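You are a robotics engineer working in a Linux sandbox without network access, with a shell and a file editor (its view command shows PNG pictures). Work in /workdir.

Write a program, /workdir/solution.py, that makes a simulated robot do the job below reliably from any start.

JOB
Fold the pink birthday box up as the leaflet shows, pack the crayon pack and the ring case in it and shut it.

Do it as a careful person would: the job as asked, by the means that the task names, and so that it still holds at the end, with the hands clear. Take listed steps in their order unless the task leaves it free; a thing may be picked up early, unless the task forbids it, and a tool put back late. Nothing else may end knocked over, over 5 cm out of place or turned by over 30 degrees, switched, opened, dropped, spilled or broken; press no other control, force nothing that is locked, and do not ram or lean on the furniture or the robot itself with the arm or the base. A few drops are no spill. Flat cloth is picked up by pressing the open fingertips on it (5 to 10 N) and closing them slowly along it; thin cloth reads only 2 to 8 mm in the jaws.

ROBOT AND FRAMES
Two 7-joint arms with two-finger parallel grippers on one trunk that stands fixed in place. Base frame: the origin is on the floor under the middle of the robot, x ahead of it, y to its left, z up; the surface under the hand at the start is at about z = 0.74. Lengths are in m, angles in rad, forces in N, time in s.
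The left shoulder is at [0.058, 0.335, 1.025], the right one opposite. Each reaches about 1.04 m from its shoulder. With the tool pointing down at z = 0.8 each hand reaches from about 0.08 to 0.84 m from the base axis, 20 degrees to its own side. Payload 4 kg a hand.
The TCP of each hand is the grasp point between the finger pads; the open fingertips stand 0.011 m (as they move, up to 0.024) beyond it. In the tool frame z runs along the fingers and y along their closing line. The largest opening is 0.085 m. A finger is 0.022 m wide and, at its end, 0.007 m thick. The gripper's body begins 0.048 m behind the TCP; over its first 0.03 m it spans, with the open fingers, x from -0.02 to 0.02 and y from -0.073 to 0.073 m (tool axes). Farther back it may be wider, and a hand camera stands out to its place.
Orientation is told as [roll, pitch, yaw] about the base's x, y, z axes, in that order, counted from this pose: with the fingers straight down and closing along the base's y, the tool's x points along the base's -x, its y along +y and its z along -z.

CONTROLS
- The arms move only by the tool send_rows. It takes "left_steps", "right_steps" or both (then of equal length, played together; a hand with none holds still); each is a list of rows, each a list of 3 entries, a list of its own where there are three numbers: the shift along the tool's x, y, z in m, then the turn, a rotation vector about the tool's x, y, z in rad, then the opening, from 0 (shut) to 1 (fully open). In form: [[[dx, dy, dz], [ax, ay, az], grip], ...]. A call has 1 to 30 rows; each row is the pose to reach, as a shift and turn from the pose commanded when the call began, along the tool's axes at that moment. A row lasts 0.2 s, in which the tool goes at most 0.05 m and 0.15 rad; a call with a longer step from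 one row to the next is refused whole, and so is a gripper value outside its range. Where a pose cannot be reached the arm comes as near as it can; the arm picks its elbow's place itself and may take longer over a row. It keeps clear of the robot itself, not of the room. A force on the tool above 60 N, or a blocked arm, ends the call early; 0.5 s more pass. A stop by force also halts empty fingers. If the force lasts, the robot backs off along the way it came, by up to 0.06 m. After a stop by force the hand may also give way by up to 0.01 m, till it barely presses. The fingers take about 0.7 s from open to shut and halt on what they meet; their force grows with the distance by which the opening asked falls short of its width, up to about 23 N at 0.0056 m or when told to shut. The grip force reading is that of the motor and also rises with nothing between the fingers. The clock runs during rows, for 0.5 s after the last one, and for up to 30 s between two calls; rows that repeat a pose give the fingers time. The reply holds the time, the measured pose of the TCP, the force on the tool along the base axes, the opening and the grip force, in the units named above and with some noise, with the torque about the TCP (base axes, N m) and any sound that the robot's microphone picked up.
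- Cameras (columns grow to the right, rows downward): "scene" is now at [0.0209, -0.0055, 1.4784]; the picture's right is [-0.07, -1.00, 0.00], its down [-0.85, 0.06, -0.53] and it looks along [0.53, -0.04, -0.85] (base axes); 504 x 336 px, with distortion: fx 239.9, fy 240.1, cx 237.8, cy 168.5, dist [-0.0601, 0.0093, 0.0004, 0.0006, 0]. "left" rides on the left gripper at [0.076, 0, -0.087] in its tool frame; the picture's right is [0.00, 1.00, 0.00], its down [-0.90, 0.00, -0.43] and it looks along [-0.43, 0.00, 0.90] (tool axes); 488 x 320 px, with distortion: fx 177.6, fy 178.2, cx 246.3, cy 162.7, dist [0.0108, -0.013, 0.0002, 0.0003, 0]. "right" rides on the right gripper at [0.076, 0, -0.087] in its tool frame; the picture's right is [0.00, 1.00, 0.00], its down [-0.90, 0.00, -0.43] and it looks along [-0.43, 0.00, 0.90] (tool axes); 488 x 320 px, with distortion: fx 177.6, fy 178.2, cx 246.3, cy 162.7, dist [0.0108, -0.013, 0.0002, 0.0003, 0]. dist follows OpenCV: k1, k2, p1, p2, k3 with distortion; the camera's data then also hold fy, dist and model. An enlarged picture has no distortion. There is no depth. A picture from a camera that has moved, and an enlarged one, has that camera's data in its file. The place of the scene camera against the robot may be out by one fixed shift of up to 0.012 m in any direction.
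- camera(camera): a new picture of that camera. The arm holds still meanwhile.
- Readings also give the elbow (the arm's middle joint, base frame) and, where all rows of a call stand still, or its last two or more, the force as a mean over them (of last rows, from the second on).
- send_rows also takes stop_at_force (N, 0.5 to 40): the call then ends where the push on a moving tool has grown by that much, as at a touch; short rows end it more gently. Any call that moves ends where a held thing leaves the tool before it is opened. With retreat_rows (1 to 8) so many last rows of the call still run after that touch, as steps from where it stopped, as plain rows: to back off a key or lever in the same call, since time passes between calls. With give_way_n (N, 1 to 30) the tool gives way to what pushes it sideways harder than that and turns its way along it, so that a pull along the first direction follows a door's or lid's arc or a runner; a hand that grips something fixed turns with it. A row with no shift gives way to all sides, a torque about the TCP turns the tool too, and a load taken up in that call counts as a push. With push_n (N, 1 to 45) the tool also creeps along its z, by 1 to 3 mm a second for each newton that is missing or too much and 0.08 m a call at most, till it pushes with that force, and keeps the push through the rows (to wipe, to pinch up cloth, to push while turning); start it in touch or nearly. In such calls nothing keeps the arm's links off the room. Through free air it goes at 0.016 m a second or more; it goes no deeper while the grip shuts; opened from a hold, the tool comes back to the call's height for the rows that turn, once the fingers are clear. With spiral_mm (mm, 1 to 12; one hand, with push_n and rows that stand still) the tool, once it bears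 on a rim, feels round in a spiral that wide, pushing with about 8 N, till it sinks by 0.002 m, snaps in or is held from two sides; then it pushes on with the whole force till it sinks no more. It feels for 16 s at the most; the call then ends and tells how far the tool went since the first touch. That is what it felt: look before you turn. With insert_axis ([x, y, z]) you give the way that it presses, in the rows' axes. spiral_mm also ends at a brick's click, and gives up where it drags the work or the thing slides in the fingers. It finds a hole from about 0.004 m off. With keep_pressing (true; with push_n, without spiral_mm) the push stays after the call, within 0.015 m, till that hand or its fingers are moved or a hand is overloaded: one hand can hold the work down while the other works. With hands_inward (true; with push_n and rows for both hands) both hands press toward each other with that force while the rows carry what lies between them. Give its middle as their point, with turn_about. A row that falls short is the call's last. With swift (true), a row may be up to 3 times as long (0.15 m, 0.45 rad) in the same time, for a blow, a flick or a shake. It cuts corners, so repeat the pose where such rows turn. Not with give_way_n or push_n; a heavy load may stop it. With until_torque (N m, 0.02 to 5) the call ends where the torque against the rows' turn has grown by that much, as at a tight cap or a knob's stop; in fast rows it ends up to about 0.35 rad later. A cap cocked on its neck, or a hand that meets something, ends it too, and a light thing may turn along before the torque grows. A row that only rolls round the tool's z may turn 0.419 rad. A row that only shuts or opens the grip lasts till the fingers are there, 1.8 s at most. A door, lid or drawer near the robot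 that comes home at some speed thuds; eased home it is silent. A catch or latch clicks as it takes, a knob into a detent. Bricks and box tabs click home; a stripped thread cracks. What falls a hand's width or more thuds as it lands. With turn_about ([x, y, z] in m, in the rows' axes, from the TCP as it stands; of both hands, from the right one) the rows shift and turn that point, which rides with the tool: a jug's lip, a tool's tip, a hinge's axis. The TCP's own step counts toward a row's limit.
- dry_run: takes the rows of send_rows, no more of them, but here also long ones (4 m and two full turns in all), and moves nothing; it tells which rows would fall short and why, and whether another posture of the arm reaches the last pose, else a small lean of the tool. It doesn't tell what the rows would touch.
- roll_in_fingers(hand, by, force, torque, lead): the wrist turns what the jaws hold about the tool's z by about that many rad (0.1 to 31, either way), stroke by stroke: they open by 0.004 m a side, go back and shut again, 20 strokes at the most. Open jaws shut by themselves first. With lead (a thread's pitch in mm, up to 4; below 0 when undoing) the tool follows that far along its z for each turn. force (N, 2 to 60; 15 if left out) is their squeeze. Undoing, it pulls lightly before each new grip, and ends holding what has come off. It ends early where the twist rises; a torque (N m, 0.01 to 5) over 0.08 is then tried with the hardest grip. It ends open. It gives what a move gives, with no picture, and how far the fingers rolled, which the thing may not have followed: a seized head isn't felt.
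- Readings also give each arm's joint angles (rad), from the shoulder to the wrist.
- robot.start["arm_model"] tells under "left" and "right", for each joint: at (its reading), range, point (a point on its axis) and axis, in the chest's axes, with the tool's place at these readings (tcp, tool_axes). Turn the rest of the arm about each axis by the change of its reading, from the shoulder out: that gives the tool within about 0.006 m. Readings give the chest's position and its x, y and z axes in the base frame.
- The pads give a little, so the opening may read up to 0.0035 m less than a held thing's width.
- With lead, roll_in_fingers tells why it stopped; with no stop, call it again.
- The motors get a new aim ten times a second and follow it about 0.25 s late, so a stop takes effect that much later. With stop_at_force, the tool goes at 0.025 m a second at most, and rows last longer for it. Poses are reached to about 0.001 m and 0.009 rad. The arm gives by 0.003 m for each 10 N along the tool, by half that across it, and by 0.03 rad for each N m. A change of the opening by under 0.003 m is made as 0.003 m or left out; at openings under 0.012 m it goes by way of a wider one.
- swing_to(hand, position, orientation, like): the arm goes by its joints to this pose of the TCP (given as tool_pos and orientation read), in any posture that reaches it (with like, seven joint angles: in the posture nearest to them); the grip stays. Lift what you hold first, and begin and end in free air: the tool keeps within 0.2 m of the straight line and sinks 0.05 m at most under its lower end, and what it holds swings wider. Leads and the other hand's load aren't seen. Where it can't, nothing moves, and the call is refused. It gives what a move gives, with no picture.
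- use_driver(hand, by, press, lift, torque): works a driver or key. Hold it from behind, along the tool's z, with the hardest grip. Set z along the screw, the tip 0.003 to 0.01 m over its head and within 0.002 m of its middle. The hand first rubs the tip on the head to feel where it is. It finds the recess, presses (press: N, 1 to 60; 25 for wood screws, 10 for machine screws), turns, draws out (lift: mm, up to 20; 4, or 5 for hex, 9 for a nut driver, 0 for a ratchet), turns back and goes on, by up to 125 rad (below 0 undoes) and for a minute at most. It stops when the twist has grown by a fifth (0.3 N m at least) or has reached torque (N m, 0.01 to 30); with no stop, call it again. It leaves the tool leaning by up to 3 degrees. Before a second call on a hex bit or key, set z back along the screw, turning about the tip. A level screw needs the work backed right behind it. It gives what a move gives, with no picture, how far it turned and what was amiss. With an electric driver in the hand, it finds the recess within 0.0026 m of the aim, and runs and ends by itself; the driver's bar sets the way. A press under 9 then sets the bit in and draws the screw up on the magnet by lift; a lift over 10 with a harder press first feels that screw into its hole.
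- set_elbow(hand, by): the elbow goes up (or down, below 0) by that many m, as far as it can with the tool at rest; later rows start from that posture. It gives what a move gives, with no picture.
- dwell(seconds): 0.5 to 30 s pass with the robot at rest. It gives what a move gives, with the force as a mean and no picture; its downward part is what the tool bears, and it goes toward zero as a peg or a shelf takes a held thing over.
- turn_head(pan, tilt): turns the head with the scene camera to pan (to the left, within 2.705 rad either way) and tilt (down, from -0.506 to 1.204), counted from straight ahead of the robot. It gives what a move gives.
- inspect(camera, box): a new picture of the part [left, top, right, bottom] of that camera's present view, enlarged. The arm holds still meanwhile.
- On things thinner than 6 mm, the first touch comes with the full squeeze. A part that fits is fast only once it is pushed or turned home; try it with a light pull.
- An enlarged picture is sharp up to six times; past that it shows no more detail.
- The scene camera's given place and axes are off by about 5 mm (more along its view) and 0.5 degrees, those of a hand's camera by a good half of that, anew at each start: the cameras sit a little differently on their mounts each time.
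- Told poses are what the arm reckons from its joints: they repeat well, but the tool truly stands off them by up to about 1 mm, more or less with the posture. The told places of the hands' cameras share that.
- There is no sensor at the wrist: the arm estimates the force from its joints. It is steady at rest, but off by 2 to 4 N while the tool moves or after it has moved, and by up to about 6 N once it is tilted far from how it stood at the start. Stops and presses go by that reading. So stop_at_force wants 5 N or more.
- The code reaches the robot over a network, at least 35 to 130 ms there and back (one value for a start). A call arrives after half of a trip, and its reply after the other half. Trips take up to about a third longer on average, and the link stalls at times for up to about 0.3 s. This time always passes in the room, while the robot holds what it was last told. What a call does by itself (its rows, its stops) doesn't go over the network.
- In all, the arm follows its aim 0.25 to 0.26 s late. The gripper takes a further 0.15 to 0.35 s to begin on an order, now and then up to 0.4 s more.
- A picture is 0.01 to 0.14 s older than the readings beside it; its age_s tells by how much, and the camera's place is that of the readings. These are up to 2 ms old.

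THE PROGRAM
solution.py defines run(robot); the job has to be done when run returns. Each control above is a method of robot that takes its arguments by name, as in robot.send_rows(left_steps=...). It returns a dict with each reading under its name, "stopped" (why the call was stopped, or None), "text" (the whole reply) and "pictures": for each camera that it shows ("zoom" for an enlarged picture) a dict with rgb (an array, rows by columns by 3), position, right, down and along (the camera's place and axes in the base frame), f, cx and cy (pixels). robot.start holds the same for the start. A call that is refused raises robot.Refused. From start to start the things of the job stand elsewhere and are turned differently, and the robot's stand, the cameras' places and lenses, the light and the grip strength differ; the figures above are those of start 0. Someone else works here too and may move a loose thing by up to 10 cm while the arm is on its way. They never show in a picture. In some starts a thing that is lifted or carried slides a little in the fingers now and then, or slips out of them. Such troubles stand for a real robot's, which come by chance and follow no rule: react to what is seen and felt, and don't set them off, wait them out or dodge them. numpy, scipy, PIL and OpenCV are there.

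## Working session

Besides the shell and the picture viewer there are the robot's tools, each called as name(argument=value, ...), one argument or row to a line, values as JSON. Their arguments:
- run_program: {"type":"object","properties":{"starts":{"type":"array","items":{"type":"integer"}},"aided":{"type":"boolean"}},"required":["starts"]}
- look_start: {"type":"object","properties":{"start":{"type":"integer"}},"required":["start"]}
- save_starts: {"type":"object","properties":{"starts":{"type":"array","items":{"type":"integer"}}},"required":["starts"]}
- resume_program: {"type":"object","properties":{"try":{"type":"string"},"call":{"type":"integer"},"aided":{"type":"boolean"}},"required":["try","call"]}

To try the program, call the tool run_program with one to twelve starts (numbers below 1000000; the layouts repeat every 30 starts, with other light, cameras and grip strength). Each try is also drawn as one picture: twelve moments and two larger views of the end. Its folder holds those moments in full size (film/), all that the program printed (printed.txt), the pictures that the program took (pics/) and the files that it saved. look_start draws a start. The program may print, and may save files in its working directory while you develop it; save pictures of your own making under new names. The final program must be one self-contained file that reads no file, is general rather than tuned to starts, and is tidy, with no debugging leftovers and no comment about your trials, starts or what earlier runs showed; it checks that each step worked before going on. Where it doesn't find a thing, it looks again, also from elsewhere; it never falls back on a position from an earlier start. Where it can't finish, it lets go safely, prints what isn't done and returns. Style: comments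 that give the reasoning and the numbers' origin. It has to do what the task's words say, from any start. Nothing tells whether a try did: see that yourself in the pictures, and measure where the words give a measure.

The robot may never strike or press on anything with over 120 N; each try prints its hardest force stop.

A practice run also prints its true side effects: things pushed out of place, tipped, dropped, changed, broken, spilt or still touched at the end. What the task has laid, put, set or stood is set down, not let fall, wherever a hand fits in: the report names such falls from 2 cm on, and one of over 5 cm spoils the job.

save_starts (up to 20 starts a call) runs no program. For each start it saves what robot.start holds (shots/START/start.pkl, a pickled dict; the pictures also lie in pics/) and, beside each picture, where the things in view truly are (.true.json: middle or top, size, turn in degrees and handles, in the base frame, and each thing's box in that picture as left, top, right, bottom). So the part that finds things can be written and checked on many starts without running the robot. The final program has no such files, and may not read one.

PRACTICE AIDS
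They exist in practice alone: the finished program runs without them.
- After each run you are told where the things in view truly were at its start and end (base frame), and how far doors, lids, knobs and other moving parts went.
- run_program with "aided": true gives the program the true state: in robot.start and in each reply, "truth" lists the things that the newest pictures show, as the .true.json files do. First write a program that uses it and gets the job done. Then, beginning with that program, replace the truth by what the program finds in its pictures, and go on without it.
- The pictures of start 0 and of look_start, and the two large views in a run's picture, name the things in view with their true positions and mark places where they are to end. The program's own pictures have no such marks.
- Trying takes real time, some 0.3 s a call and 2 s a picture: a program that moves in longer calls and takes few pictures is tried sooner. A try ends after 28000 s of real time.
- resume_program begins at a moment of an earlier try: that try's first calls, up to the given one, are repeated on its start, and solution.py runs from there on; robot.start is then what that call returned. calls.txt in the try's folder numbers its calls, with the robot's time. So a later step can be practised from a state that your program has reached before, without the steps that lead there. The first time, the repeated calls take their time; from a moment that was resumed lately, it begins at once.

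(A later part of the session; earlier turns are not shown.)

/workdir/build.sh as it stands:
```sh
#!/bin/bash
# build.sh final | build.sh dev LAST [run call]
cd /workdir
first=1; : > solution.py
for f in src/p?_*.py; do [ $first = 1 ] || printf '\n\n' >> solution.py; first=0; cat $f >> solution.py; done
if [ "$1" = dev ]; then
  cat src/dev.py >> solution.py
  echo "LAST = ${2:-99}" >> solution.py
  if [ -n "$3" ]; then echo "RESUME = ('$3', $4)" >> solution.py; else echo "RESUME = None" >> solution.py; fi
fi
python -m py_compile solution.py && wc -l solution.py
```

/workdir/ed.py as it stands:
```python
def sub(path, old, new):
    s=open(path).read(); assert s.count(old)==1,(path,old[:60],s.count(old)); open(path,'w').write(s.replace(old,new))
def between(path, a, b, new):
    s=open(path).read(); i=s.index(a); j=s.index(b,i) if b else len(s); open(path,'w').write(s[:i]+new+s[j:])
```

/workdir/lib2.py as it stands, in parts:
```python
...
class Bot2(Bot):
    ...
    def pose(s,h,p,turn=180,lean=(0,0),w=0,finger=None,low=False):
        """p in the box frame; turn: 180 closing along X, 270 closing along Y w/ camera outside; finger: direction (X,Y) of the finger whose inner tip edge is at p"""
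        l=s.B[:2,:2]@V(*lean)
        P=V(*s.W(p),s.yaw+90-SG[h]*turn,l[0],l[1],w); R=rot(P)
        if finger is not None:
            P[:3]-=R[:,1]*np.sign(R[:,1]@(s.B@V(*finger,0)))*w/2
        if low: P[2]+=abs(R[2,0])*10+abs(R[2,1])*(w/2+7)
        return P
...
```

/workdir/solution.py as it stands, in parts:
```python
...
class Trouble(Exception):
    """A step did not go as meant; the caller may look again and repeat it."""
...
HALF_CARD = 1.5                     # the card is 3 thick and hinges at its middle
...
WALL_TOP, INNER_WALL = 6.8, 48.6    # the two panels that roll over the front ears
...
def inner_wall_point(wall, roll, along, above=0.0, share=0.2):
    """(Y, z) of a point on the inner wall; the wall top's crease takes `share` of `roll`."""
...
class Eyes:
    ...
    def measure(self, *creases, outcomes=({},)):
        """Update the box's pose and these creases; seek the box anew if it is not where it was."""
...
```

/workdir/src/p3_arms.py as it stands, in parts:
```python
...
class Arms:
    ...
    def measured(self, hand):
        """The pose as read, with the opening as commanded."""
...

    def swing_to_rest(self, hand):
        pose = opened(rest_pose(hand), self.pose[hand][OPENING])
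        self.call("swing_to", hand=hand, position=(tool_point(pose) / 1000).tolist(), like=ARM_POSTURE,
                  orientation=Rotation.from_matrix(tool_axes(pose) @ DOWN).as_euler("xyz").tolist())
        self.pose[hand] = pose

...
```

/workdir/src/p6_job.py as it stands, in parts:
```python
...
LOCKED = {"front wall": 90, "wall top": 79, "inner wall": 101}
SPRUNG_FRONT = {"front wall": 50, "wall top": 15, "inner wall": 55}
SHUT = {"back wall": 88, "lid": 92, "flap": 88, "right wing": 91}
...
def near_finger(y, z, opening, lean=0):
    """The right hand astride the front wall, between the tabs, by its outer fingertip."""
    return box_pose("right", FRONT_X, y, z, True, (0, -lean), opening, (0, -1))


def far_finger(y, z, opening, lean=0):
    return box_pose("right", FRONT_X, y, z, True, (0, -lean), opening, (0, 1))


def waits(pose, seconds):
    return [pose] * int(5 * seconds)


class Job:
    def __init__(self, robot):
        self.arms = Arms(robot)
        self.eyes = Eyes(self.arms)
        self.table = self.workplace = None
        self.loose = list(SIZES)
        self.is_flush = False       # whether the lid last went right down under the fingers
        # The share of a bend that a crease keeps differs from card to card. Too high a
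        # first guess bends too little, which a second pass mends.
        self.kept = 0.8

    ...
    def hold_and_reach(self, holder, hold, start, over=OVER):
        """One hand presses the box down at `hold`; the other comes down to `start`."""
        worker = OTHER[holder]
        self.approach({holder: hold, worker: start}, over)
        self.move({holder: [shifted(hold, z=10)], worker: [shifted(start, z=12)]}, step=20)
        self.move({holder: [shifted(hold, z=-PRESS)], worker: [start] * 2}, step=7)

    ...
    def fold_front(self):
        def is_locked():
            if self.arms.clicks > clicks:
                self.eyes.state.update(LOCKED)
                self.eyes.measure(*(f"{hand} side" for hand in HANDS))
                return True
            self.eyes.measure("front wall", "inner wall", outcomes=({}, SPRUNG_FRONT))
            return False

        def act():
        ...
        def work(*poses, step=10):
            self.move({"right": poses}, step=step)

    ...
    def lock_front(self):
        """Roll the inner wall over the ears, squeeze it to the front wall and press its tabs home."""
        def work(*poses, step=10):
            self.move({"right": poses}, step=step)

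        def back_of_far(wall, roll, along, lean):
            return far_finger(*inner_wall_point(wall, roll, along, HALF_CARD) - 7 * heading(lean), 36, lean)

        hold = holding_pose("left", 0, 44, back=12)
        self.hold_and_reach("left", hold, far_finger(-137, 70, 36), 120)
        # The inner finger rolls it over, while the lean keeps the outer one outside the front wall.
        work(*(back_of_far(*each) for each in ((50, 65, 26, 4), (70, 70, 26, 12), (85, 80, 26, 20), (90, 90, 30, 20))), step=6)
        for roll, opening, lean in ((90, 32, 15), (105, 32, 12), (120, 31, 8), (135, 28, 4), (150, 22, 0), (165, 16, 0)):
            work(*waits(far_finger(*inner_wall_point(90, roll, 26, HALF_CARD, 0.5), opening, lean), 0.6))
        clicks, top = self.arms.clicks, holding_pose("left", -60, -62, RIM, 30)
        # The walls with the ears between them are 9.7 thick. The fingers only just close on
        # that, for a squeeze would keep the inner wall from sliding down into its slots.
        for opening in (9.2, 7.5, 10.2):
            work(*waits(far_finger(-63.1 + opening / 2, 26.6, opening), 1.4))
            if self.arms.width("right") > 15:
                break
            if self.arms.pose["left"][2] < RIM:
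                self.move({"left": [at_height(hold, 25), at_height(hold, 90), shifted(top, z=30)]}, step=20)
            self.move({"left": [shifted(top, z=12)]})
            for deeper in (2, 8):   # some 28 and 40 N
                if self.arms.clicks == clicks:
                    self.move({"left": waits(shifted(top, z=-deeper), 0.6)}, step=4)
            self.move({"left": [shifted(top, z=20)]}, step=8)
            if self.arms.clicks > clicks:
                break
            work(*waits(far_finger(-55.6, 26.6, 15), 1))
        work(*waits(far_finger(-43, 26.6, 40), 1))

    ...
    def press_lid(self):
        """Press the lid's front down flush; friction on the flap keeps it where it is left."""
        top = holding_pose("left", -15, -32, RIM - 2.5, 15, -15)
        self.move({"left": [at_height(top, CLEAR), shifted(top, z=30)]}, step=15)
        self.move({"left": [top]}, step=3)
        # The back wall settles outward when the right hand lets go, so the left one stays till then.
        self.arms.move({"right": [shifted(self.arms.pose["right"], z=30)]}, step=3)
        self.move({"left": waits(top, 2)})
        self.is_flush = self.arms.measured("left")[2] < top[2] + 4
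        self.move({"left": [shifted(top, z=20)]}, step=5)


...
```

```bash
cd /workdir; sed -n '/== 6/,$p' runs/058_start127/trace.txt | cut -c1-200 | grep -v "thing scene\|camera $\|inspect $" | head -105
```

```text
== 6 raising and locking the front wall
    fit share 0.83 fw=-0 iw=-1 err [ 0.6 -0.2 -0.7] 
    fit share 0.83  err [ 0.6 -0.1 -0.7] 
132 246  l [-0. 44. 70.] F[0. 1. 1.] w0.0 r [   6. -137.   56.] F[-4. -1.  1.] w85.3 
134 247  l [ 0. 44. 18.] F[2. 3. 1.] w0.0 r [   6. -138.   13.] F[-1.  1.  2.] w85.3 
135 248  l [ 1. 45.  6.] F[ 1. -5. 19.] w0.0 r [   6. -138.    1.] F[-3. -0.  2.] w85.3 
136 252  l [ 1. 49.  6.] F[ 3.  1. 18.] w0.0 r [  6. -85.  39.] F[-3. -3.  2.] w85.3 b@[ 446.   33.  741. -118.    0.] fw=3 wt=21 iw=57 
137 257  l [ 1. 48.  6.] F[ 3.  0. 18.] w0.0 r [   5. -119.   39.] F[-2.  3.  0.] w3.2 fw=10 iw=59 
138 259  l [ 1. 48.  6.] F[ 2.  0. 18.] w0.0 r [   5. -121.   14.] F[ 6.  2. 24.] w3.2 fw=-0 wt=4 iw=86 
139 262  l [-130.   60.  114.] F[ 1.  1. -1.] w0.0 r [   5. -121.   14.] F[ 5.  3. 24.] w3.2 iw=88 
140 268  r [   5. -113.   12.] F[ 0. -1. 22.] w2.9 b@[ 446.   34.  743. -118.    0.] iw=127 
141 270  r [   4. -121.   14.] F[ 7.  2. 23.] w3.2 fw=-3 wt=2 iw=90 
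142 273  l [-0. 44. 18.] F[0. 0. 0.] w0.0 r [   4. -121.   14.] F[ 7.  2. 25.] w3.2 
143 274  l [-0. 44.  6.] F[-2. -5. 21.] w0.0 r [   4. -121.   14.] F[ 5.  3. 22.] w3.2 b@[ 446.   34.  741. -118.    0.] fw=-0 
144 280  l [ 1. 46.  7.] F[-1. -3. 23.] w0.0 r [  6. -64.  78.] F[-3. -4. -1.] w3.2 b@[ 447.   33.  745. -118.    3.] rfe=89 fw=84 wt=5 iw=-1 bw=3 lfe=88 
145 282  l [ 1. 46.  7.] F[-1. -3. 23.] w0.0 r [  6. -64.  78.] F[-3. -4. -2.] w3.2 
146 284  l [ 1. 46.  6.] F[ 0. -2. 21.] w0.0 r [  6. -44.  81.] F[-2. -3.  2.] w44.6 b@[ 447.   32.  741. -118.    0.] rfe=86 fw=66 wt=10 iw=44 bw=0 lfe=86 
147 290  l [ 1. 46.  6.] F[ 1. -1. 21.] w0.0 r [  6. -15.  47.] F[-2. -0.  8.] w46.4 rfe=89 ls=85 fw=84 wt=18 iw=95 lfe=96 
148 294  l [ 1. 46.  6.] F[ 1. -1. 20.] w0.0 r [   6. -113.  110.] F[-1.  0.  2.] w44.3 rfe=86 ls=83 fw=46 wt=9 iw=41 lfe=86 
149 295  l [ -1.  44. 110.] F[2. 1. 0.] w0.0 r [   6. -113.  110.] F[-1.  0.  2.] w44.3 
150 299  l [-273. -198.  150.] F[2. 2. 1.] w0.0 r [377. 157. 152.] F[-2.  1. -0.] w0.0 
151 301 swing_to right[-0.47, 0.29, -0.42, 2.03, 0.15, 0.85, -0.04]->[-0.87, 0.44, -1.0, 2.01, 0.46, 0.94, -0.38] 
    fit share 0.84 fw=45 iw=38 err [ 0.6  0.  -0.2] {'wt': 6}
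    fit share 0.89  err [ 0.7 -0.  -0.2] {'wt': 6}
156 307  l [ -0.  44. 120.] F[1. 0. 1.] w0.0 r [   6. -155.  118.] F[-1. -0.  1.] w36.4 
158 309  l [-1. 44. 18.] F[ 1. -1.  0.] w0.0 r [   6. -155.   82.] F[0. 0. 2.] w36.4 
159 310  l [ 0. 44.  6.] F[-2. -5. 20.] w0.0 r [   6. -155.   70.] F[0. 1. 2.] w36.4 
160 315  l [ 0. 44.  6.] F[-1. -4. 20.] w0.0 r [  6. -58.  52.] F[-2. -2.  2.] w36.4 rfe=91 fw=90 wt=16 iw=76 lfe=91 
161 316  l [ 0. 44.  6.] F[-1. -4. 20.] w0.0 r [  7. -52.  55.] F[ 3. -1.  0.] w32.0 
162 317  l [ 0. 44.  6.] F[-1. -4. 20.] w0.0 r [  6. -52.  49.] F[ 3. -1.  5.] w32.0 iw=87 
163 318  l [ 0. 44.  6.] F[-1. -4. 20.] w0.0 r [  6. -53.  43.] F[0. 0. 3.] w31.7 wt=18 iw=99 
164 319  l [ 0. 44.  6.] F[-1. -4. 20.] w0.0 r [  6. -54.  40.] F[0. 1. 6.] w28.4 iw=108 
165 321  l [ 0. 44.  6.] F[-1. -4. 20.] w0.0 r [  5. -56.  38.] F[ 1.  0. 10.] w24.8 wt=20 iw=116 
166 323  l [ 0. 44.  6.] F[-1. -3. 20.] w0.0 r [  5. -58.  37.] F[ 3.  1. 15.] w20.9 ls=85 wt=26 iw=119 
167 325  l [ 0. 44.  6.] F[-1. -4. 20.] w0.0 r [  5. -61.  32.] F[ 2.  2. 11.] w13.7 rs=87 wt=40 iw=125 
168 328  l [-60. -63.  90.] F[ 1.  3. -0.] w0.0 r [  5. -62.  30.] F[1. 1. 8.] w11.2 ls=88 wt=51 iw=122 
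169 329  l [-60. -62.  71.] F[0. 1. 2.] w0.0 r [  5. -62.  30.] F[0. 1. 8.] w11.2 
170 331  l [-61. -62.  62.] F[ 1. -1. 13.] w0.0 r [  5. -63.  29.] F[-0.  1.  6.] w10.4 wt=56 
171 333  l [-61. -61.  61.] F[ 0. -0.  4.] w0.0 wt=66 iw=114 {'stopped': 'stopped in row 4 (right hand): the held thing left the tool; the commanded pose is now the measured one'}
172 334  l [-61. -60.  60.] F[-0. -3. 25.] w0.0 r [  6. -63.  28.] F[1. 0. 6.] w9.4 
173 335  l [-59. -62.  79.] F[ 1. -0. -1.] w0.0 
174 337  r [  5. -63.  27.] F[0. 1. 1.] w15.5 b@[ 445.   34.  741. -118.    0.] wt=55 iw=110 
175 339  r [  5. -63.  27.] F[0. 0. 0.] w9.4 b@[ 448.   33.  742. -118.    0.] wt=59 iw=120 
176 340  l [-60. -62.  71.] F[1. 2. 2.] w0.0 
177 342  l [-60. -61.  61.] F[-1. -1. 14.] w0.0 
178 344  l [-60. -60.  60.] F[ 1. -1. 24.] w0.0 wt=74 iw=106 
179 345  l [-60. -62.  79.] F[-1.  1. -2.] w0.0 
180 347  r [  5. -63.  27.] F[0. 0. 0.] w15.1 wt=70 iw=108 
181 349  r [  5. -63.  27.] F[0. 0. 0.] w10.1 
182 350  l [-59. -62.  71.] F[1. 0. 3.] w0.0 
183 352  l [-60. -61.  60.] F[ 0. -2.  9.] w0.0 
184 353  l [-60. -61.  60.] F[-1. -3. 23.] w0.0 
185 354  l [-60. -62.  79.] F[-0.  2. -0.] w0.0 
186 356  r [  5. -63.  27.] F[-1.  1.  1.] w15.5 b@[ 446.   34.  741. -118.    0.] wt=62 iw=105 
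187 358  r [  5. -63.  25.] F[0. 1. 1.] w40.7 b@[ 444.   34.  741. -118.    0.] fw=87 wt=52 iw=91 lfe=89 
188 360  l [-60. -62. 109.] F[0. 1. 1.] w0.0 r [  6. -63. 110.] F[-1.  2. -0.] w40.3 rs=85 rfe=86 ls=83 fw=52 wt=40 iw=70 lfe=86 
189 364  l [-274. -201.  150.] F[1. 0. 3.] w0.0 r [377. 149. 151.] F[-0.  0.  0.] w0.0 
190 368 swing_to right[0.03, 0.26, 0.18, 2.04, -0.07, 0.85, 0.2]->[-0.87, 0.44, -1.0, 2.01, 0.46, 0.93, -0.37] 
    fit share 0.87 fw=53 iw=85 err [ 0.8 -0.1 -0.1] {'wt': -25, 'iw': 15}
    fit share 0.89  err [ 1.  -0.2 -0.1] {'wt': -25, 'iw': 15}
195 374  l [  1.  44. 119.] F[ 2. -0.  0.] w0.0 r [   6. -155.  119.] F[ 0. -1.  1.] w37.1 
197 376  l [ 0. 44. 17.] F[1. 3. 1.] w0.0 r [   6. -155.   81.] F[-1. -1.  0.] w37.1 
198 377  l [ 1. 44.  6.] F[-1. -4. 23.] w0.0 r [   6. -155.   70.] F[-2. -1.  2.] w37.1 
199 382  l [ 1. 44.  6.] F[-1. -3. 23.] w0.0 r [  6. -62.  58.] F[-0. -6. 12.] w38.9 rfe=99 ls=85 fw=67 wt=54 iw=58 lfe=106 
200 383  l [ 1. 44.  6.] F[-1. -3. 23.] w0.0 r [  6. -52.  57.] F[ 1. -1.  3.] w33.1 rfe=89 wt=47 iw=66 lfe=97 
201 384  l [ 1. 44.  6.] F[-1. -3. 22.] w0.0 r [  6. -52.  50.] F[ 1. -2.  7.] w33.8 rs=89 ls=90 fw=70 iw=70 lfe=99 
202 386  l [ 1. 44.  6.] F[-1. -3. 22.] w0.0 r [  6. -53.  46.] F[ 1. -0. 10.] w32.4 ls=92 iw=74 
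203 388  l [ 1. 44.  6.] F[-1. -3. 22.] w0.0 r [  6. -51.  46.] F[ 3.  3. 16.] w29.9 b@[ 446.   34.  741. -118.    0.] fw=73 wt=40 iw=81 
204 389  l [ 1. 44.  6.] F[-1. -3. 22.] w0.0 r [  5. -49.  46.] F[ 5.  7. 23.] w24.8 wt=32 iw=90 
205 391  l [ 1. 44.  6.] F[-1. -3. 22.] w0.0 r [  5. -46.  45.] F[ 6. 12. 29.] w19.1 fw=76 wt=29 iw=94 
206 393  l [ 1. 44.  6.] F[-1. -4. 22.] w0.0 r [  5. -44.  44.] F[ 6. 19. 30.] w13.0 wt=26 iw=97 
207 396  l [-60. -62.  89.] F[1. 2. 3.] w0.0 r [ -2. -61.  41.] F[-7. -2. 23.] w10.1 b@[ 427.   55.  741. -115.    0.] lbe=83 fw=79 iw=99 
208 397  l [-60. -62.  71.] F[0. 2. 4.] w0.0 r [ -1. -58.  40.] F[-8.  4. 20.] w2.2 
209 398  l [-60. -62.  68.] F[1. 2. 3.] w0.0 wt=36 iw=88 lfe=94 {'stopped': 'stopped in row 1 (right hand): the held thing left the tool; the commanded pose is now the measured one'}
210 400  l [-60. -62.  58.] F[0. 2. 1.] w0.0 r [  6. -63.  26.] F[-2. -1.  1.] w9.7 b@[ 410.   57.  741. -115.    0.] ls=89 fw=85 wt=45 iw=93 lfe=89 
211 402  l [-60. -62.  51.] F[0. 0. 0.] w0.0 
212 403  l [-60. -62.  79.] F[-1.  2. -2.] w0.0 
213 405  r [  5. -63.  26.] F[-2. -0.  1.] w14.8 b@[ 408.   58.  741. -115.    0.] 
214 407  r [  6. -64.  26.] F[-2. -1. -1.] w7.6 iw=90 
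215 408  l [-60. -62.  71.] F[0. 1. 2.] w0.0 
216 410  l [-60. -62.  58.] F[-0.  2.  3.] w0.0 
217 411  l [-60. -62.  52.] F[-0. -0.  2.] w0.0 
218 412  l [-60. -62.  79.] F[ 1.  0. -2.] w0.0 
219 414  r [  6. -64.  27.] F[-2. -0. -0.] w15.1 b@[ 404.   61.  741. -115.    0.] 
220 417  r [  6. -64.  26.] F[-2. -1. -1.] w10.4 iw=88 
221 418  l [-60. -62.  72.] F[1. 1. 2.] w0.0 
222 419  l [-60. -63.  57.] F[1. 1. 3.] w0.0 
223 421  l [-60. -63.  51.] F[0. 0. 2.] w0.0 
224 422  l [-60. -62.  79.] F[ 2. -0. -1.] w0.0 
225 424  r [  6. -64.  27.] F[-2. -0. -0.] w15.1 b@[ 401.   62.  741. -115.    0.] fw=83 
226 426  r [  6. -64.  25.] F[-1. -1.  2.] w40.0 b@[ 391.   67.  741. -115.    0.] 
227 427  l [-60. -62. 110.] F[ 2.  1. -2.] w0.0 r [  6. -64. 110.] F[-2.  0. -0.] w40.0 rs=85 rfe=86 ls=83 fw=52 wt=40 iw=70 lfe=86 
228 431  l [-275. -199.  150.] F[1. 1. 1.] w0.0 r [378. 150. 151.] F[-2.  1. -1.] w0.0 
229 435 swing_to right[0.03, 0.26, 0.18, 2.04, -0.06, 0.85, 0.19]->[-0.87, 0.44, -1.0, 2.01, 0.46, 0.94, -0.37] 
    fit share 0.10 fw=1 iw=27 err [ 54.5 -27.7  -2.9] {'fw': -51, 'wt': -25, 'iw': -43}
    fit share 0.70 fw=54 iw=1 err [ 1.1  0.4 -0.6] {'wt': -25, 'iw': -69}
    fit share 0.73  err [ 1.2  0.1 -0.6] {'wt': -25, 'iw': -69}
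236 442  r [84. -0. 68.] F[-2. -2.  1.] w36.0 
238 445  r [84.  0. 35.] F[-1. -0.  0.] w2.9 
239 447  r [91. 54. 34.] F[-0. -1.  0.] w2.9 b@[ 439.   36.  742. -118.    0.] 
240 450  r [83. -0. 33.] F[ 0. -1.  0.] w36.0 
241 451  l [-277. -192.  150.] F[3. 1. 1.] w0.0 r [ 84.  -0. 110.] F[-2.  1. -1.] w36.0 
242 453  l [-277. -192.  150.] F[ 2. -1.  1.] w0.0 r [376. 155. 151.] F[-2. -0. -1.] w0.0 
    fit share 0.64  err [ 0.5  0.1 -0.2] {'wt': -24, 'iw': -69}
245 457  l [  0.  43. 120.] F[ 0. -2.  1.] w0.0 r [   6. -155.  118.] F[-1.  1.  1.] w36.4 
```

```bash
cd /workdir && for d in runs/058_start12[014589] runs/058_start126 runs/054_start10[0-8]; do echo "## $d"; grep -B4 "click" $d/trace.txt | cut -c1-150 | sed "s/{'stopped.*left the tool.*'heard/HELD heard/; s/w0.0 //; s/{'stopped.*/HELD/" | tail -5; done
```

```text
## runs/058_start120
181 358  r [  6. -62.  27.] F[-0.  1.  0.] w10.4 b@[ 449.   10.  742. -118.    0.] iw=120 
182 358  l [-60. -62.  71.] F[-1.  3.  0.] 
183 360  l [-60. -61.  61.] F[ 0. -1. 12.] iw=113 wt=65 
184 362  l [-60. -61.  60.] F[ 0. -0.  4.] iw=103 wt=76 HELD
185 363  l [-60. -60.  59.] F[-0. -3. 23.] r [  6. -62.  27.] F[-2.  2.  1.] w9.6 iw=100 wt=80 {'heard': 'click, click'}
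## runs/058_start121
188 371  l [ 0. 45.  7.] F[-1. -3. 23.] r [  6. -62.  29.] F[1. 2. 5.] w14.0 rs=87 wt=43 iw=123 
189 374  l [-60. -62.  88.] F[1. 0. 0.] fw=90 wt=50 
190 376  l [-59. -62.  70.] F[ 2. -1.  1.] 
191 378  l [-60. -61.  62.] F[ 1. -0. 17.] wt=56 iw=120 
192 380  l [-60. -59.  60.] F[ 1. -0. 25.] ls=89 rs=89 wt=82 iw=99 {'heard': 'click, click'}
## runs/058_start124
180 350  l [ 1. 45.  6.] F[-3. -6. 22.] r [  5. -61.  31.] F[ 1.  5. 10.] w14.4 wt=39 iw=124 
181 353  l [-60. -62.  89.] F[ 1. -0.  3.] r [  5. -63.  30.] F[0. 1. 7.] w12.0 wt=49 iw=122 ls=87 
182 354  l [-59. -62.  71.] F[0. 0. 2.] 
183 356  l [-59. -61.  62.] F[-1. -1. 15.] rs=88 wt=54 
184 358  l [-60. -59.  59.] F[ 0. -1.  7.] wt=81 iw=98 HELD
## runs/058_start125
193 368  l [ 0. 46.  6.] F[ 0. -3. 20.] r [  5. -62.  33.] F[ 5.  2. 12.] w13.6 rs=87 ls=87 wt=40 iw=124 
194 371  l [-60. -61.  89.] F[ 3.  4. -1.] r [  5. -63.  31.] F[ 3. -1. 10.] w11.2 wt=52 iw=121 
195 372  l [-60. -63.  71.] F[3. 2. 0.] r [  5. -63.  30.] F[ 3. -1. 10.] w11.2 
196 374  l [-60. -62.  62.] F[ 1.  0. 13.] r [  5. -63.  29.] F[ 2. -1.  7.] w10.4 wt=56 
197 375  l [-60. -60.  60.] F[ 1.  1. 22.] wt=79 iw=100 {'heard': 'click, click'}
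## runs/058_start128
207 397  l [ 0. 45.  6.] F[-2.  0. 23.] r [  5. -61.  29.] F[-0.  4.  4.] w12.2 rs=87 fw=90 wt=47 iw=123 
208 400  l [-60. -62.  89.] F[1. 4. 1.] ls=88 wt=52 
209 400  l [-61. -62.  70.] F[2. 2. 0.] 
210 402  l [-60. -61.  61.] F[ 1.  1. 15.] wt=57 iw=120 
211 405  l [-60. -60.  60.] F[2. 3. 2.] wt=80 iw=99 HELD
## runs/058_start129
188 374  l [ 0. 46.  6.] F[-4. -5. 20.] r [  5. -61.  29.] F[2. 3. 5.] w14.1 rs=87 wt=42 iw=124 
189 377  l [-60. -62.  90.] F[-0.  1. -0.] wt=49 ls=87 
190 378  l [-60. -61.  71.] F[-1.  1.  0.] 
191 380  l [-60. -61.  62.] F[-3.  0. 12.] wt=54 iw=121 
192 382  l [-60. -59.  60.] F[-2. -0.  4.] wt=80 iw=100 HELD
## runs/058_start126
181 353  l [ 1. 45.  5.] F[-3. -3. 19.] r [  6. -61.  31.] F[2. 4. 8.] w13.2 wt=43 iw=124 
182 357  l [-60. -62.  89.] F[-2.  1. -0.] rs=88 ls=88 wt=54 iw=121 
183 358  l [-59. -62.  70.] F[-2.  1. -0.] 
184 359  l [-60. -61.  62.] F[-2. -1. 11.] wt=57 
185 361  l [-60. -60.  60.] F[-1. -0.  2.] wt=81 iw=100 HELD
## runs/054_start100
189 394  r [  6. -64.  26.] F[ 0.  0. -1.] w16.4 b@[ 408.   11.  742. -118.    0.] iw=108 wt=57 
190 397  r [  6. -64.  26.] F[ 0.  0. -2.] w9.6 b@[ 410.   10.  742. -118.    0.] iw=119 wt=59 
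191 398  l [-60. -61.  70.] F[-0. -1.  0.] 
192 400  l [-60. -61.  61.] F[-2. -1. 13.] iw=116 wt=64 
193 401  l [-60. -60.  60.] F[-3. -3. 24.] iw=101 wt=80 rs=89 {'heard': 'click, click'}
## runs/054_start101
215 417  l [-60. -62.  90.] F[ 1.  0. -1.] r [  5. -63.  30.] F[ 3. -1.  7.] w10.7 ls=88 wt=53 iw=121 
216 417  l [-60. -62.  71.] F[-1.  0.  2.] r [  5. -63.  30.] F[ 3. -1.  7.] w10.4 
217 420  l [-60. -62.  61.] F[-2. -1. 14.] wt=58 
218 421  l [-60. -62.  61.] F[-2. -0.  4.] wt=64 iw=114 HELD
219 422  l [-60. -61.  59.] F[-2. -2. 24.] r [  7. -64.  26.] F[ 0. -1. -1.] w9.6 wt=79 iw=100 {'heard': 'click, click'}
## runs/054_start102
226 433  r [  5. -63.  27.] F[ 0.  0. -0.] w14.9 wt=74 
227 436  r [  5. -63.  27.] F[-0.  1.  0.] w10.0 
228 436  l [-60. -62.  71.] F[ 0. -1.  0.] 
229 438  l [-60. -62.  60.] F[-1. -2. 10.] 
230 439  l [-60. -61.  59.] F[-1. -2. 22.] wt=80 iw=99 {'heard': 'click, click'}
## runs/054_start103
181 370  l [ 1. 45.  6.] F[ 0. -3. 22.] r [  5. -61.  33.] F[ 2.  2. 15.] w14.7 wt=37 iw=124 
182 374  l [-60. -62.  89.] F[ 1.  2. -0.] r [  5. -63.  30.] F[ 1. -0.  9.] w11.2 ls=87 wt=51 iw=122 
183 374  l [-60. -61.  70.] F[1. 2. 0.] r [  5. -63.  30.] F[ 1. -1.  9.] w11.2 
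184 376  l [-60. -61.  62.] F[-0. -0. 14.] r [  5. -64.  30.] F[-0. -1.  7.] w9.9 rs=88 wt=56 
185 378  l [-60. -59.  60.] F[-0.  1.  4.] wt=80 iw=99 HELD
## runs/054_start105
181 379  l [ 1. 46.  6.] F[-1. -2. 16.] r [  6. -62.  32.] F[1. 2. 9.] w14.8 wt=38 rs=87 
182 383  l [-60. -62.  89.] F[ 0.  1. -1.] r [  5. -63.  30.] F[1. 1. 7.] w12.4 wt=48 iw=123 
183 384  l [-59. -62.  71.] F[ 0.  1. -2.] 
184 385  l [-60. -62.  62.] F[-1. -1. 13.] wt=52 
185 388  l [-60. -59.  59.] F[0. 1. 4.] b@[ 412.    6.  742. -117.    0.] ls=89 wt=80 iw=100 HELD
## runs/054_start106
218 420  l [ 0. 45.  6.] F[-0. -4. 21.] r [  6. -61.  29.] F[-0.  6.  4.] w13.4 rs=87 wt=43 iw=123 
219 424  l [-60. -62.  89.] F[ 0.  0. -1.] ls=87 wt=50 
220 424  l [-59. -62.  71.] F[0. 0. 1.] 
221 426  l [-59. -61.  62.] F[-0. -1. 14.] wt=55 iw=121 
222 428  l [-60. -59.  58.] F[ 1.  0. 17.] wt=80 iw=100 {'heard': 'click, click'}
## runs/054_start107
187 378  l [-0. 45.  6.] F[-3. -5. 22.] r [  5. -61.  29.] F[-1.  2.  5.] w13.9 ls=87 wt=44 iw=123 rs=87 
188 382  l [-59. -62.  89.] F[-2. -1. -1.] wt=49 
189 382  l [-60. -62.  71.] F[-1. -2.  1.] 
190 384  l [-60. -61.  62.] F[-3. -2. 15.] wt=53 iw=121 
191 386  l [-60. -59.  60.] F[-2. -0.  4.] ls=89 wt=80 iw=99 rs=89 HELD
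## runs/054_start108
200 390  l [-0. 44.  6.] F[-2. -5. 19.] r [  6. -60.  32.] F[ 1.  3. 11.] w14.7 rs=87 ls=87 fw=90 wt=38 iw=124 
201 393  l [-60. -62.  89.] F[-1.  0. -4.] r [  6. -62.  30.] F[1. 1. 9.] w12.2 wt=49 
202 394  l [-59. -63.  71.] F[-1.  1. -0.] r [  6. -62.  30.] F[0. 1. 7.] w11.5 iw=122 
203 396  l [-60. -61.  62.] F[-1. -2. 12.] wt=53 
204 397  l [-60. -60.  60.] F[ 0. -1.  1.] rs=89 ls=89 wt=80 iw=100 HELD
```

```bash
cd /workdir && python - <<'EOF'
from ed import *
p='src/p6_job.py'
sub(p,'''SPRUNG_FRONT = {"front wall": 50, "wall top": 15, "inner wall": 55}''','''CREASED = {"front wall": 46, "wall top": 10, "inner wall": 42}
ROLLED = {"front wall": 52, "wall top": 40, "inner wall": 70}''')
sub(p,'''            self.eyes.measure("front wall", "inner wall", outcomes=({}, SPRUNG_FRONT))
            return False
''','''            if self.is_rolled:
                self.eyes.state.update(ROLLED)
                self.eyes.measure("front wall")
            else:
                self.eyes.measure("front wall", "inner wall", outcomes=({}, CREASED))
            return False
''')
sub(p,'''        self.is_flush = False ''','''        self.is_rolled = False      # whether the inner wall has been bent right over
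        self.is_flush = False ''')
between(p,'''        self.hold_and_reach("left", hold, far_finger(-137, 70, 36), 120)''','''        clicks, top = ''','''        rolls = ((90, 32, 15), (105, 32, 12), (120, 31, 8), (135, 28, 4), (150, 22, 0), (165, 16, 0))
        if self.is_rolled:
            # The inner wall lies over the ears already; the outer finger sets the front wall up.
            self.hold_and_reach("left", hold, near_finger(-112, 30, 44, 35), 90)
            work(*(near_finger(*inner_wall_point(wall, 0, -15, HALF_CARD), 44, 35) for wall in range(50, 91, 10)), step=6)
            rolls = rolls[2:]
        else:
            # The inner finger rolls it over, while the lean keeps the outer one outside the front wall.
            self.hold_and_reach("left", hold, far_finger(-137, 70, 36), 120)
            work(*(back_of_far(*each) for each in ((50, 65, 26, 4), (70, 70, 26, 12), (85, 80, 26, 20), (90, 90, 30, 20))),
                 step=6)
        for roll, opening, lean in rolls:
            work(*waits(far_finger(*inner_wall_point(90, roll, 26, HALF_CARD, 0.5), opening, lean), 0.6))
            if self.arms.lag("right") > 12:     # twice what the creases push it back by
                raise Trouble("the inner wall caught on the ears")
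        self.is_rolled = True
''')
sub(p,'''            for deeper in (2, 8):   # some 28 and 40 N''','''            for deeper in (2, 8, 13, 18):   # some 13, 24, 34 and 44 N''')
sub(p,'''self.is_flush = self.arms.measured("left")[2] < top[2] + 4''','''self.is_flush = self.arms.lag("left") < 4.5''')
sub('src/p3_arms.py','''    def swing_to_rest(self''','''    def lag(self, hand):
        """How far the fingertips are held off their commanded place."""
        return np.linalg.norm((self.measured(hand) - self.pose[hand])[:3])

    def swing_to_rest(self''')
EOF
grep -n "is_rolled" src/p6_job.py | head -3; ./build.sh dev 7 058_start127 190; cat >> solution.py <<'EOF'
_ff = Job.fold_front
def ff(self):
    self.is_rolled = True
    _ff(self)
Job.fold_front = ff
EOF
```

```text
97:        self.is_rolled = False      # whether the inner wall has been bent right over
358:            if self.is_rolled:
424:        if self.is_rolled:
1708 solution.py
```

resume_program(
  try="058_start127",
  call=190,
  aided=true,
)

```text
start 127: the program ran to its end; ended at 485 s after 75 calls; force stops 0; side effects: none; picture: runs/059_start127/film.png
truly, at the start (base frame, m): pink birthday box middle [0.465, -0.002, 0.741], turned -71.0 degrees; crayon pack middle [0.465, -0.213, 0.748], turned -120.0 degrees; pink birthday box inside top [0.466, -0.001, 0.743], turned -71.0 degrees; ring case middle [0.678, 0.229, 0.753], turned 119.0 degrees; pink birthday box right side middle [0.499, -0.103, 0.741], turned to -0.0 degrees (shut 90.0, open 0.0); pink birthday box right front ear middle [0.411, -0.133, 0.741], turned to -0.0 degrees (shut 90.0, open 0.0); pink birthday box right back ear middle [0.586, -0.074, 0.741], turned to 0.0 degrees (shut 90.0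, open 0.0); pink birthday box left back ear middle [0.517, 0.129, 0.741], turned to 0.0 degrees (shut 90.0, open 0.0); pink birthday box left lid wing middle [0.606, 0.148, 0.741], turned to 0.0 degrees (shut 90.0, open 0.0); pink birthday box left side middle [0.43, 0.1, 0.741], turned to -0.0 degrees (shut 90.0, open 0.0); pink birthday box front wall middle [0.377, -0.031, 0.741], turned to -0.0 degrees (shut 90.0, open 0.0); pink birthday box wall top middle [0.35, -0.041, 0.741], turned to -0.0 degrees (shut 90.0, open 0.0); pink birthday box inner wall middle [0.323, -0.05, 0.741], turned to -0.0 degrees (shut 90.0, open 0.0); pink birthday box right lid wing middle [0.668, -0.034, 0.741], turned to 0.0 degrees (shut 90.0, open 0.0); pink birthday box back wall middle [0.552, 0.028, 0.741], turned to -0.0 degrees (shut 90.0, open 0.0); pink birthday box lid middle [0.634, 0.056, 0.741], turned to -0.0 degrees (shut 90.0, open 0.0)
truly, at the end (base frame, m): pink birthday box middle [0.445, 0.034, 0.741], turned -118.0 degrees; crayon pack middle [0.465, -0.213, 0.748], turned -120.0 degrees; pink birthday box inside top [0.447, 0.033, 0.743], turned -118.0 degrees; ring case middle [0.678, 0.229, 0.753], turned 119.0 degrees; pink birthday box left front ear middle [0.413, 0.113, 0.77], turned to 85.7 degrees (shut 90.0, open 0.0); pink birthday box left side middle [0.485, 0.109, 0.767], turned to 83.2 degrees (shut 90.0, open 0.0); pink birthday box wall top middle [0.359, 0.079, 0.785], turned to 39.6 degrees (shut 90.0, open 0.0); pink birthday box inner wall middle [0.38, 0.068, 0.796], turned to 70.3 degrees (shut 90.0, open 0.0); pink birthday box right lid wing middle [0.561, -0.136, 0.742], turned to 0.0 degrees (shut 90.0, open 0.0); pink birthday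 box front wall middle [0.372, 0.072, 0.762], turned to 52.2 degrees (shut 90.0, open 0.0); pink birthday box right side middle [0.406, -0.04, 0.767], turned to 84.8 degrees (shut 90.0, open 0.0); pink birthday box right back ear middle [0.477, -0.046, 0.769], turned to 86.0 degrees (shut 90.0, open 0.0); pink birthday box left back ear middle [0.53, 0.052, 0.77], turned to 83.2 degrees (shut 90.0, open 0.0); pink birthday box right front ear middle [0.362, 0.016, 0.77], turned to 86.2 degrees (shut 90.0, open 0.0); screen frame middle [0.75, 0.495, 0.748], turned -10.0 degrees; pink birthday box lid middle [0.604, -0.05, 0.742], turned to -0.1 degrees (shut 90.0, open 0.0)
truly, parts that move: pink birthday box right side turns from 90 (shut) to 0 (open) degrees: -0 at the start, -0 to 150.2 on the way, 84.8 at the end; pink birthday box right front ear turns from 90 (shut) to 0 (open) degrees: -0 at the start, -41.2 to 147.6 on the way, 86.2 at the end; pink birthday box right back ear turns from 90 (shut) to 0 (open) degrees: 0 at the start, -41.2 to 148.3 on the way, 86 at the end; pink birthday box left back ear turns from 90 (shut) to 0 (open) degrees: 0 at the start, -27.9 to 146.8 on the way, 83.2 at the end; pink birthday box left lid wing turns from 90 (shut) to 0 (open) degrees: 0 at the start, 0 to 0 on the way, 0 at the end; pink birthday box left side turns from 90 (shut) to 0 (open) degrees: -0 at the start, -0 to 147 on the way, 83.2 at the end; pink birthday box front wall turns from 90 (shut) to 0 (open) degrees: -0 at the start, -2.7 to 90.6 on the way, 52.2 at the end; pink birthday box wall top turns from 90 (shut) to 0 (open) degrees: -0 at the start, -0 to 74.4 on the way, 39.6 at the end
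  ! 196 right hand out of reach: "row 16 (row 16: the arm would meet the robots body; short by 0.023 m and 0.105 rad)"
Trying again: a pose was out of reach.
  ! 205 right hand out of reach: "row 16 (row 16: the arm would meet the robots body; short by 0.023 m and 0.105 rad)"
Trying again: a pose was out of reach.
  ! 214 right hand out of reach: "row 16 (row 16: the arm would meet the robots body; short by 0.023 m and 0.105 rad)"
Trying again: a pose was out of reach.
  ! 223 right hand out of reach: "row 16 (row 16: the arm would meet the robots body; short by 0.023 m and 0.105 rad)"
Trying again: a pose was out of reach.
  ! 232 right hand out of reach: "row 16 (row 16: the arm would meet the robots body; short by 0.023 m and 0.105 rad)"
Trying again: a pose was out of reach.
  ! 241 right hand out of reach: "row 16 (row 16: the arm would meet the robots body; short by 0.023 m and 0.105 rad)"
Trying again: a pose was out of reach.
  ! 250 right hand out of reach: "row 16 (row 16: the arm would meet the robots body; short by 0.023 m and 0.105 rad)"
Trying again: a pose was out of reach.
  ! 259 right hand out of reach: "row 16 (row 16: the arm would meet the robots body; short by 0.023 m and 0.105 rad)"
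Trying again: a pose was out of reach.
FAILED 191 raising and locking the front wall GiveUp('a pose was out of reach')
k0.57
```

```bash
cd /workdir && cut -c1-200 runs/059_start127/trace.txt | grep -v "thing scene\|camera $\|inspect $" | head -45; for d in runs/058_start12[0-9]; do sed -n '/== 12/,$p' $d/trace.txt | grep "l \[-1[3-6]\. -3[0-9]\.  [56][0-9]" | tail -1 | cut -c1-60; done
```

```text
191 0 camera b@[ 445.   34.  741. -118.    0.] cp@[ 465. -213.  748. -120.    0.] rc@[678. 229. 753. 119.   0.] lfe=86 ls=83 wt=40 iw=70 fw=52 rs=85 rbe=86 lbe=83 rfe=86 
== 6 raising and locking the front wall
    fit share 0.90 fw=52 err [ 1.  -0.2 -0.2] 
    fit share 0.92  err [ 0.9 -0.1 -0.2] 
196 373  l [-0. 43. 89.] F[2. 1. 0.] w0.0 r [ 46. -65. 113.] F[ 0. -0. -1.] w42.1 {'right hand out of reach, approached as far as the arm can': "row 16 (row 16: the arm would meet the robot's body; sh
197 376  r [ 46. -62. 107.] F[-1. -2. -0.] w62.6 
198 377  l [ -1.  44. 110.] F[ 2. -0.  1.] w0.0 r [ 46. -65. 112.] F[-1. -2. -0.] w62.6 
199 381  l [-275. -198.  149.] F[2. 1. 2.] w0.0 r [377. 152. 157.] F[-2.  0. -1.] w0.0 
200 382 swing_to right[-0.64, 0.33, -0.66, 2.02, 0.26, 0.87, -0.14]->[-0.87, 0.44, -1.0, 2.01, 0.46, 0.93, -0.38] 
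    fit share 0.89 fw=52 err [ 0.9 -0.  -0.2] 
    fit share 0.91  err [ 0.9 -0.  -0.2] 
205 387  l [-1. 44. 90.] F[ 1. -1.  1.] w0.0 r [ 47. -67. 113.] F[-2. -1. -1.] w42.1 {'right hand out of reach, approached as far as the arm can': "row 16 (row 16: the arm would meet the robot's body;
206 390  r [ 47. -64. 108.] F[-2. -1. -0.] w62.6 
207 391  l [  0.  45. 110.] F[-0. -0. -1.] w0.0 r [ 47. -67. 113.] F[-3. -1. -0.] w62.6 
208 395  l [-274. -199.  150.] F[2. 0. 0.] w0.0 r [379. 151. 156.] F[-1.  0.  1.] w0.0 
209 397 swing_to right[-0.67, 0.34, -0.69, 2.02, 0.27, 0.87, -0.17]->[-0.87, 0.43, -0.99, 2.02, 0.45, 0.92, -0.36] 
    fit share 0.89 fw=52 err [ 1.  -0.  -0.2] 
    fit share 0.91  err [ 0.9 -0.1 -0.2] 
214 402  l [ 0. 44. 90.] F[ 0. -0.  1.] w0.0 r [ 46. -66. 113.] F[-1. -2. -0.] w42.1 {'right hand out of reach, approached as far as the arm can': "row 16 (row 16: the arm would meet the robot's body;
215 405  r [ 47. -63. 108.] F[-1. -2.  1.] w61.9 
216 406  l [  1.  44. 111.] F[ 0.  2. -1.] w0.0 r [ 47. -66. 113.] F[-1. -2.  1.] w61.9 
217 410  l [-274. -200.  149.] F[2. 1. 1.] w0.0 r [378. 151. 155.] F[-2. -0. -1.] w0.0 
218 411 swing_to right[-0.68, 0.34, -0.7, 2.02, 0.27, 0.87, -0.16]->[-0.87, 0.44, -1.0, 2.02, 0.46, 0.93, -0.38] 
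    fit share 0.90 fw=52 err [ 1.  -0.  -0.2] 
    fit share 0.91  err [ 0.9 -0.  -0.2] 
223 417  l [ 0. 44. 90.] F[ 1. -0.  2.] w0.0 r [ 47. -66. 113.] F[-1. -1.  0.] w42.1 {'right hand out of reach, approached as far as the arm can': "row 16 (row 16: the arm would meet the robot's body;
224 420  r [ 47. -63. 108.] F[-2. -2.  1.] w62.6 
225 421  l [  1.  45. 110.] F[ 2.  1. -0.] w0.0 r [ 47. -66. 113.] F[-2. -2.  2.] w62.6 
226 424  l [-273. -199.  152.] F[1. 1. 0.] w0.0 r [377. 152. 156.] F[-3.  0.  0.] w0.0 
227 426 swing_to right[-0.67, 0.34, -0.7, 2.01, 0.28, 0.88, -0.17]->[-0.87, 0.44, -1.0, 2.02, 0.46, 0.93, -0.37] 
    fit share 0.89 fw=52 err [ 0.9 -0.  -0.2] 
    fit share 0.92  err [ 0.9 -0.1 -0.2] 
232 432  l [-0. 44. 90.] F[-0. -1.  1.] w0.0 r [ 47. -66. 112.] F[-1.  1.  0.] w42.1 {'right hand out of reach, approached as far as the arm can': "row 16 (row 16: the arm would meet the robot's body;
233 435  r [ 47. -63. 108.] F[-0.  0.  0.] w61.9 
234 436  l [ -0.  44. 110.] F[ 1.  0. -1.] w0.0 r [ 47. -66. 113.] F[-0.  0.  0.] w61.9 
235 439  l [-273. -200.  149.] F[1. 1. 0.] w0.0 r [377. 151. 156.] F[-1.  1.  0.] w0.0 
236 441 swing_to right[-0.66, 0.34, -0.68, 2.02, 0.27, 0.88, -0.17]->[-0.87, 0.44, -1.0, 2.02, 0.46, 0.93, -0.38] 
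    fit share 0.90 fw=53 err [ 0.9 -0.  -0.2] 
    fit share 0.91  err [ 0.9 -0.  -0.2] 
241 447  l [ 0. 44. 91.] F[ 1. -0.  2.] w0.0 r [ 47. -67. 113.] F[-2. -0.  0.] w42.1 {'right hand out of reach, approached as far as the arm can': "row 16 (row 16: the arm would meet the robot's body;
242 450  r [ 47. -63. 108.] F[-3. -2.  1.] w62.6 
243 450  l [ -0.  44. 109.] F[-1.  1. -2.] w0.0 r [ 47. -66. 113.] F[-2. -2.  0.] w62.6 
244 454  l [-274. -199.  150.] F[2. 2. 1.] w0.0 r [378. 151. 155.] F[-2. -1. -1.] w0.0 
245 456 swing_to right[-0.68, 0.34, -0.7, 2.02, 0.28, 0.87, -0.17]->[-0.88, 0.44, -1.0, 2.01, 0.46, 0.93, -0.36] 
    fit share 0.90 fw=52 err [ 1.  -0.1 -0.2] 
322 626  l [-15. -32.  56.] F[ 1. -1.  2.] w0.0 
314 610  l [-15. -31.  56.] F[ 2. -1.  2.] w0.0 
319 605  l [-15. -32.  55.] F[ 1. -1.  3.] w0.0 
318 605  l [-15. -31.  56.] F[1. 2. 2.] w0.0 
307 591  l [-15. -32.  56.] F[-1.  0.  0.] w0.0 
342 634  l [-15. -31.  55.] F[-1.  1. -1.] w0.0 
314 612  l [-15. -33.  56.] F[-0.  1.  2.] w0.0 
```

```bash
cd /workdir && python - <<'EOF'
from ed import *
p='src/p6_job.py'
between(p,'''            self.hold_and_reach("left", hold, near_finger(-112, 30, 44, 35), 90)''','''            rolls = rolls[2:]''','''            self.hold_and_reach("left", hold, near_finger(-109, 32, 70, 3.5))
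            work(*(near_finger(*inner_wall_point(wall, 0, -WALL_TOP, HALF_CARD) - (0, 9), 70, 3.5) for wall in range(50, 91, 10)),
                 near_finger(-68, 44, 70, 20), near_finger(-68, 44, 34, 20), step=6)
''')
EOF
./build.sh dev 7 058_start127 190; cat >> solution.py <<'EOF'
_ff = Job.fold_front
def ff(self):
    self.is_rolled = True
    _ff(self)
Job.fold_front = ff
EOF
```

```text
1709 solution.py
```

resume_program(
  try="058_start127",
  call=190,
  aided=true,
)

```text
start 127: the program ran to its end; ended at 407 s after 26 calls; force stops 0; side effects: none; picture: runs/060_start127/film.png
truly, at the start (base frame, m): pink birthday box middle [0.465, -0.002, 0.741], turned -71.0 degrees; crayon pack middle [0.465, -0.213, 0.748], turned -120.0 degrees; pink birthday box inside top [0.466, -0.001, 0.743], turned -71.0 degrees; ring case middle [0.678, 0.229, 0.753], turned 119.0 degrees; pink birthday box right side middle [0.499, -0.103, 0.741], turned to -0.0 degrees (shut 90.0, open 0.0); pink birthday box right front ear middle [0.411, -0.133, 0.741], turned to -0.0 degrees (shut 90.0, open 0.0); pink birthday box right back ear middle [0.586, -0.074, 0.741], turned to 0.0 degrees (shut 90.0, open 0.0); pink birthday box left back ear middle [0.517, 0.129, 0.741], turned to 0.0 degrees (shut 90.0, open 0.0); pink birthday box left lid wing middle [0.606, 0.148, 0.741], turned to 0.0 degrees (shut 90.0, open 0.0); pink birthday box left side middle [0.43, 0.1, 0.741], turned to -0.0 degrees (shut 90.0, open 0.0); pink birthday box front wall middle [0.377, -0.031, 0.741], turned to -0.0 degrees (shut 90.0, open 0.0); pink birthday box wall top middle [0.35, -0.041, 0.741], turned to -0.0 degrees (shut 90.0, open 0.0); pink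 birthday box inner wall middle [0.323, -0.05, 0.741], turned to -0.0 degrees (shut 90.0, open 0.0); pink birthday box right lid wing middle [0.668, -0.034, 0.741], turned to 0.0 degrees (shut 90.0, open 0.0); pink birthday box back wall middle [0.552, 0.028, 0.741], turned to -0.0 degrees (shut 90.0, open 0.0); pink birthday box lid middle [0.634, 0.056, 0.741], turned to -0.0 degrees (shut 90.0, open 0.0)
truly, at the end (base frame, m): pink birthday box middle [0.447, 0.032, 0.742], turned -118.0 degrees; crayon pack middle [0.465, -0.213, 0.748], turned -120.0 degrees; pink birthday box inside top [0.448, 0.031, 0.743], turned -118.0 degrees; ring case middle [0.678, 0.229, 0.753], turned 119.0 degrees; pink birthday box left front ear middle [0.416, 0.108, 0.768], turned to 89.6 degrees (shut 90.0, open 0.0); pink birthday box left side middle [0.486, 0.104, 0.767], turned to 88.8 degrees (shut 90.0, open 0.0); pink birthday box wall top middle [0.391, 0.062, 0.793], turned to 78.4 degrees (shut 90.0, open 0.0); pink birthday box right lid wing middle [0.562, -0.138, 0.742], turned to 0.0 degrees (shut 90.0, open 0.0); pink birthday box front wall middle [0.388, 0.064, 0.767], turned to 89.6 degrees (shut 90.0, open 0.0); pink birthday box inner wall middle [0.394, 0.06, 0.769], turned to 100.7 degrees (shut 90.0, open 0.0); pink birthday box right side middle [0.408, -0.04, 0.767], turned to 88.8 degrees (shut 90.0, open 0.0); pink birthday box right back ear middle [0.479, -0.046, 0.768], turned to 85.9 degrees (shut 90.0, open 0.0); pink birthday box left back ear middle [0.531, 0.048, 0.768], turned to 83.6 degrees (shut 90.0, open 0.0); screen frame middle [0.75, 0.495, 0.748], turned -10.0 degrees; pink birthday box lid middle [0.605, -0.052, 0.741], turned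 to 0.0 degrees (shut 90.0, open 0.0); pink birthday box back wall middle [0.528, -0.011, 0.742], turned to -0.1 degrees (shut 90.0, open 0.0)
truly, parts that move: pink birthday box right side turns from 90 (shut) to 0 (open) degrees: -0 at the start, -0 to 88.8 on the way, 88.8 at the end; pink birthday box right front ear turns from 90 (shut) to 0 (open) degrees: -0 at the start, -0 to 91.6 on the way, 89.6 at the end; pink birthday box right back ear turns from 90 (shut) to 0 (open) degrees: 0 at the start, 0 to 86 on the way, 85.9 at the end; pink birthday box left back ear turns from 90 (shut) to 0 (open) degrees: 0 at the start, 0 to 83.6 on the way, 83.6 at the end; pink birthday box left lid wing turns from 90 (shut) to 0 (open) degrees: 0 at the start, 0 to 0 on the way, 0 at the end; pink birthday box left side turns from 90 (shut) to 0 (open) degrees: -0 at the start, -0 to 88.8 on the way, 88.8 at the end; pink birthday box front wall turns from 90 (shut) to 0 (open) degrees: -0 at the start, -0 to 90.5 on the way, 89.6 at the end; pink birthday box wall top turns from 90 (shut) to 0 (open) degrees: -0 at the start, -0 to 79.6 on the way, 78.4 at the end
191 lfe90 ls89 wt78 iw101 fw90 rs89 rbe86 lbe84 rfe90|k0.57
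```

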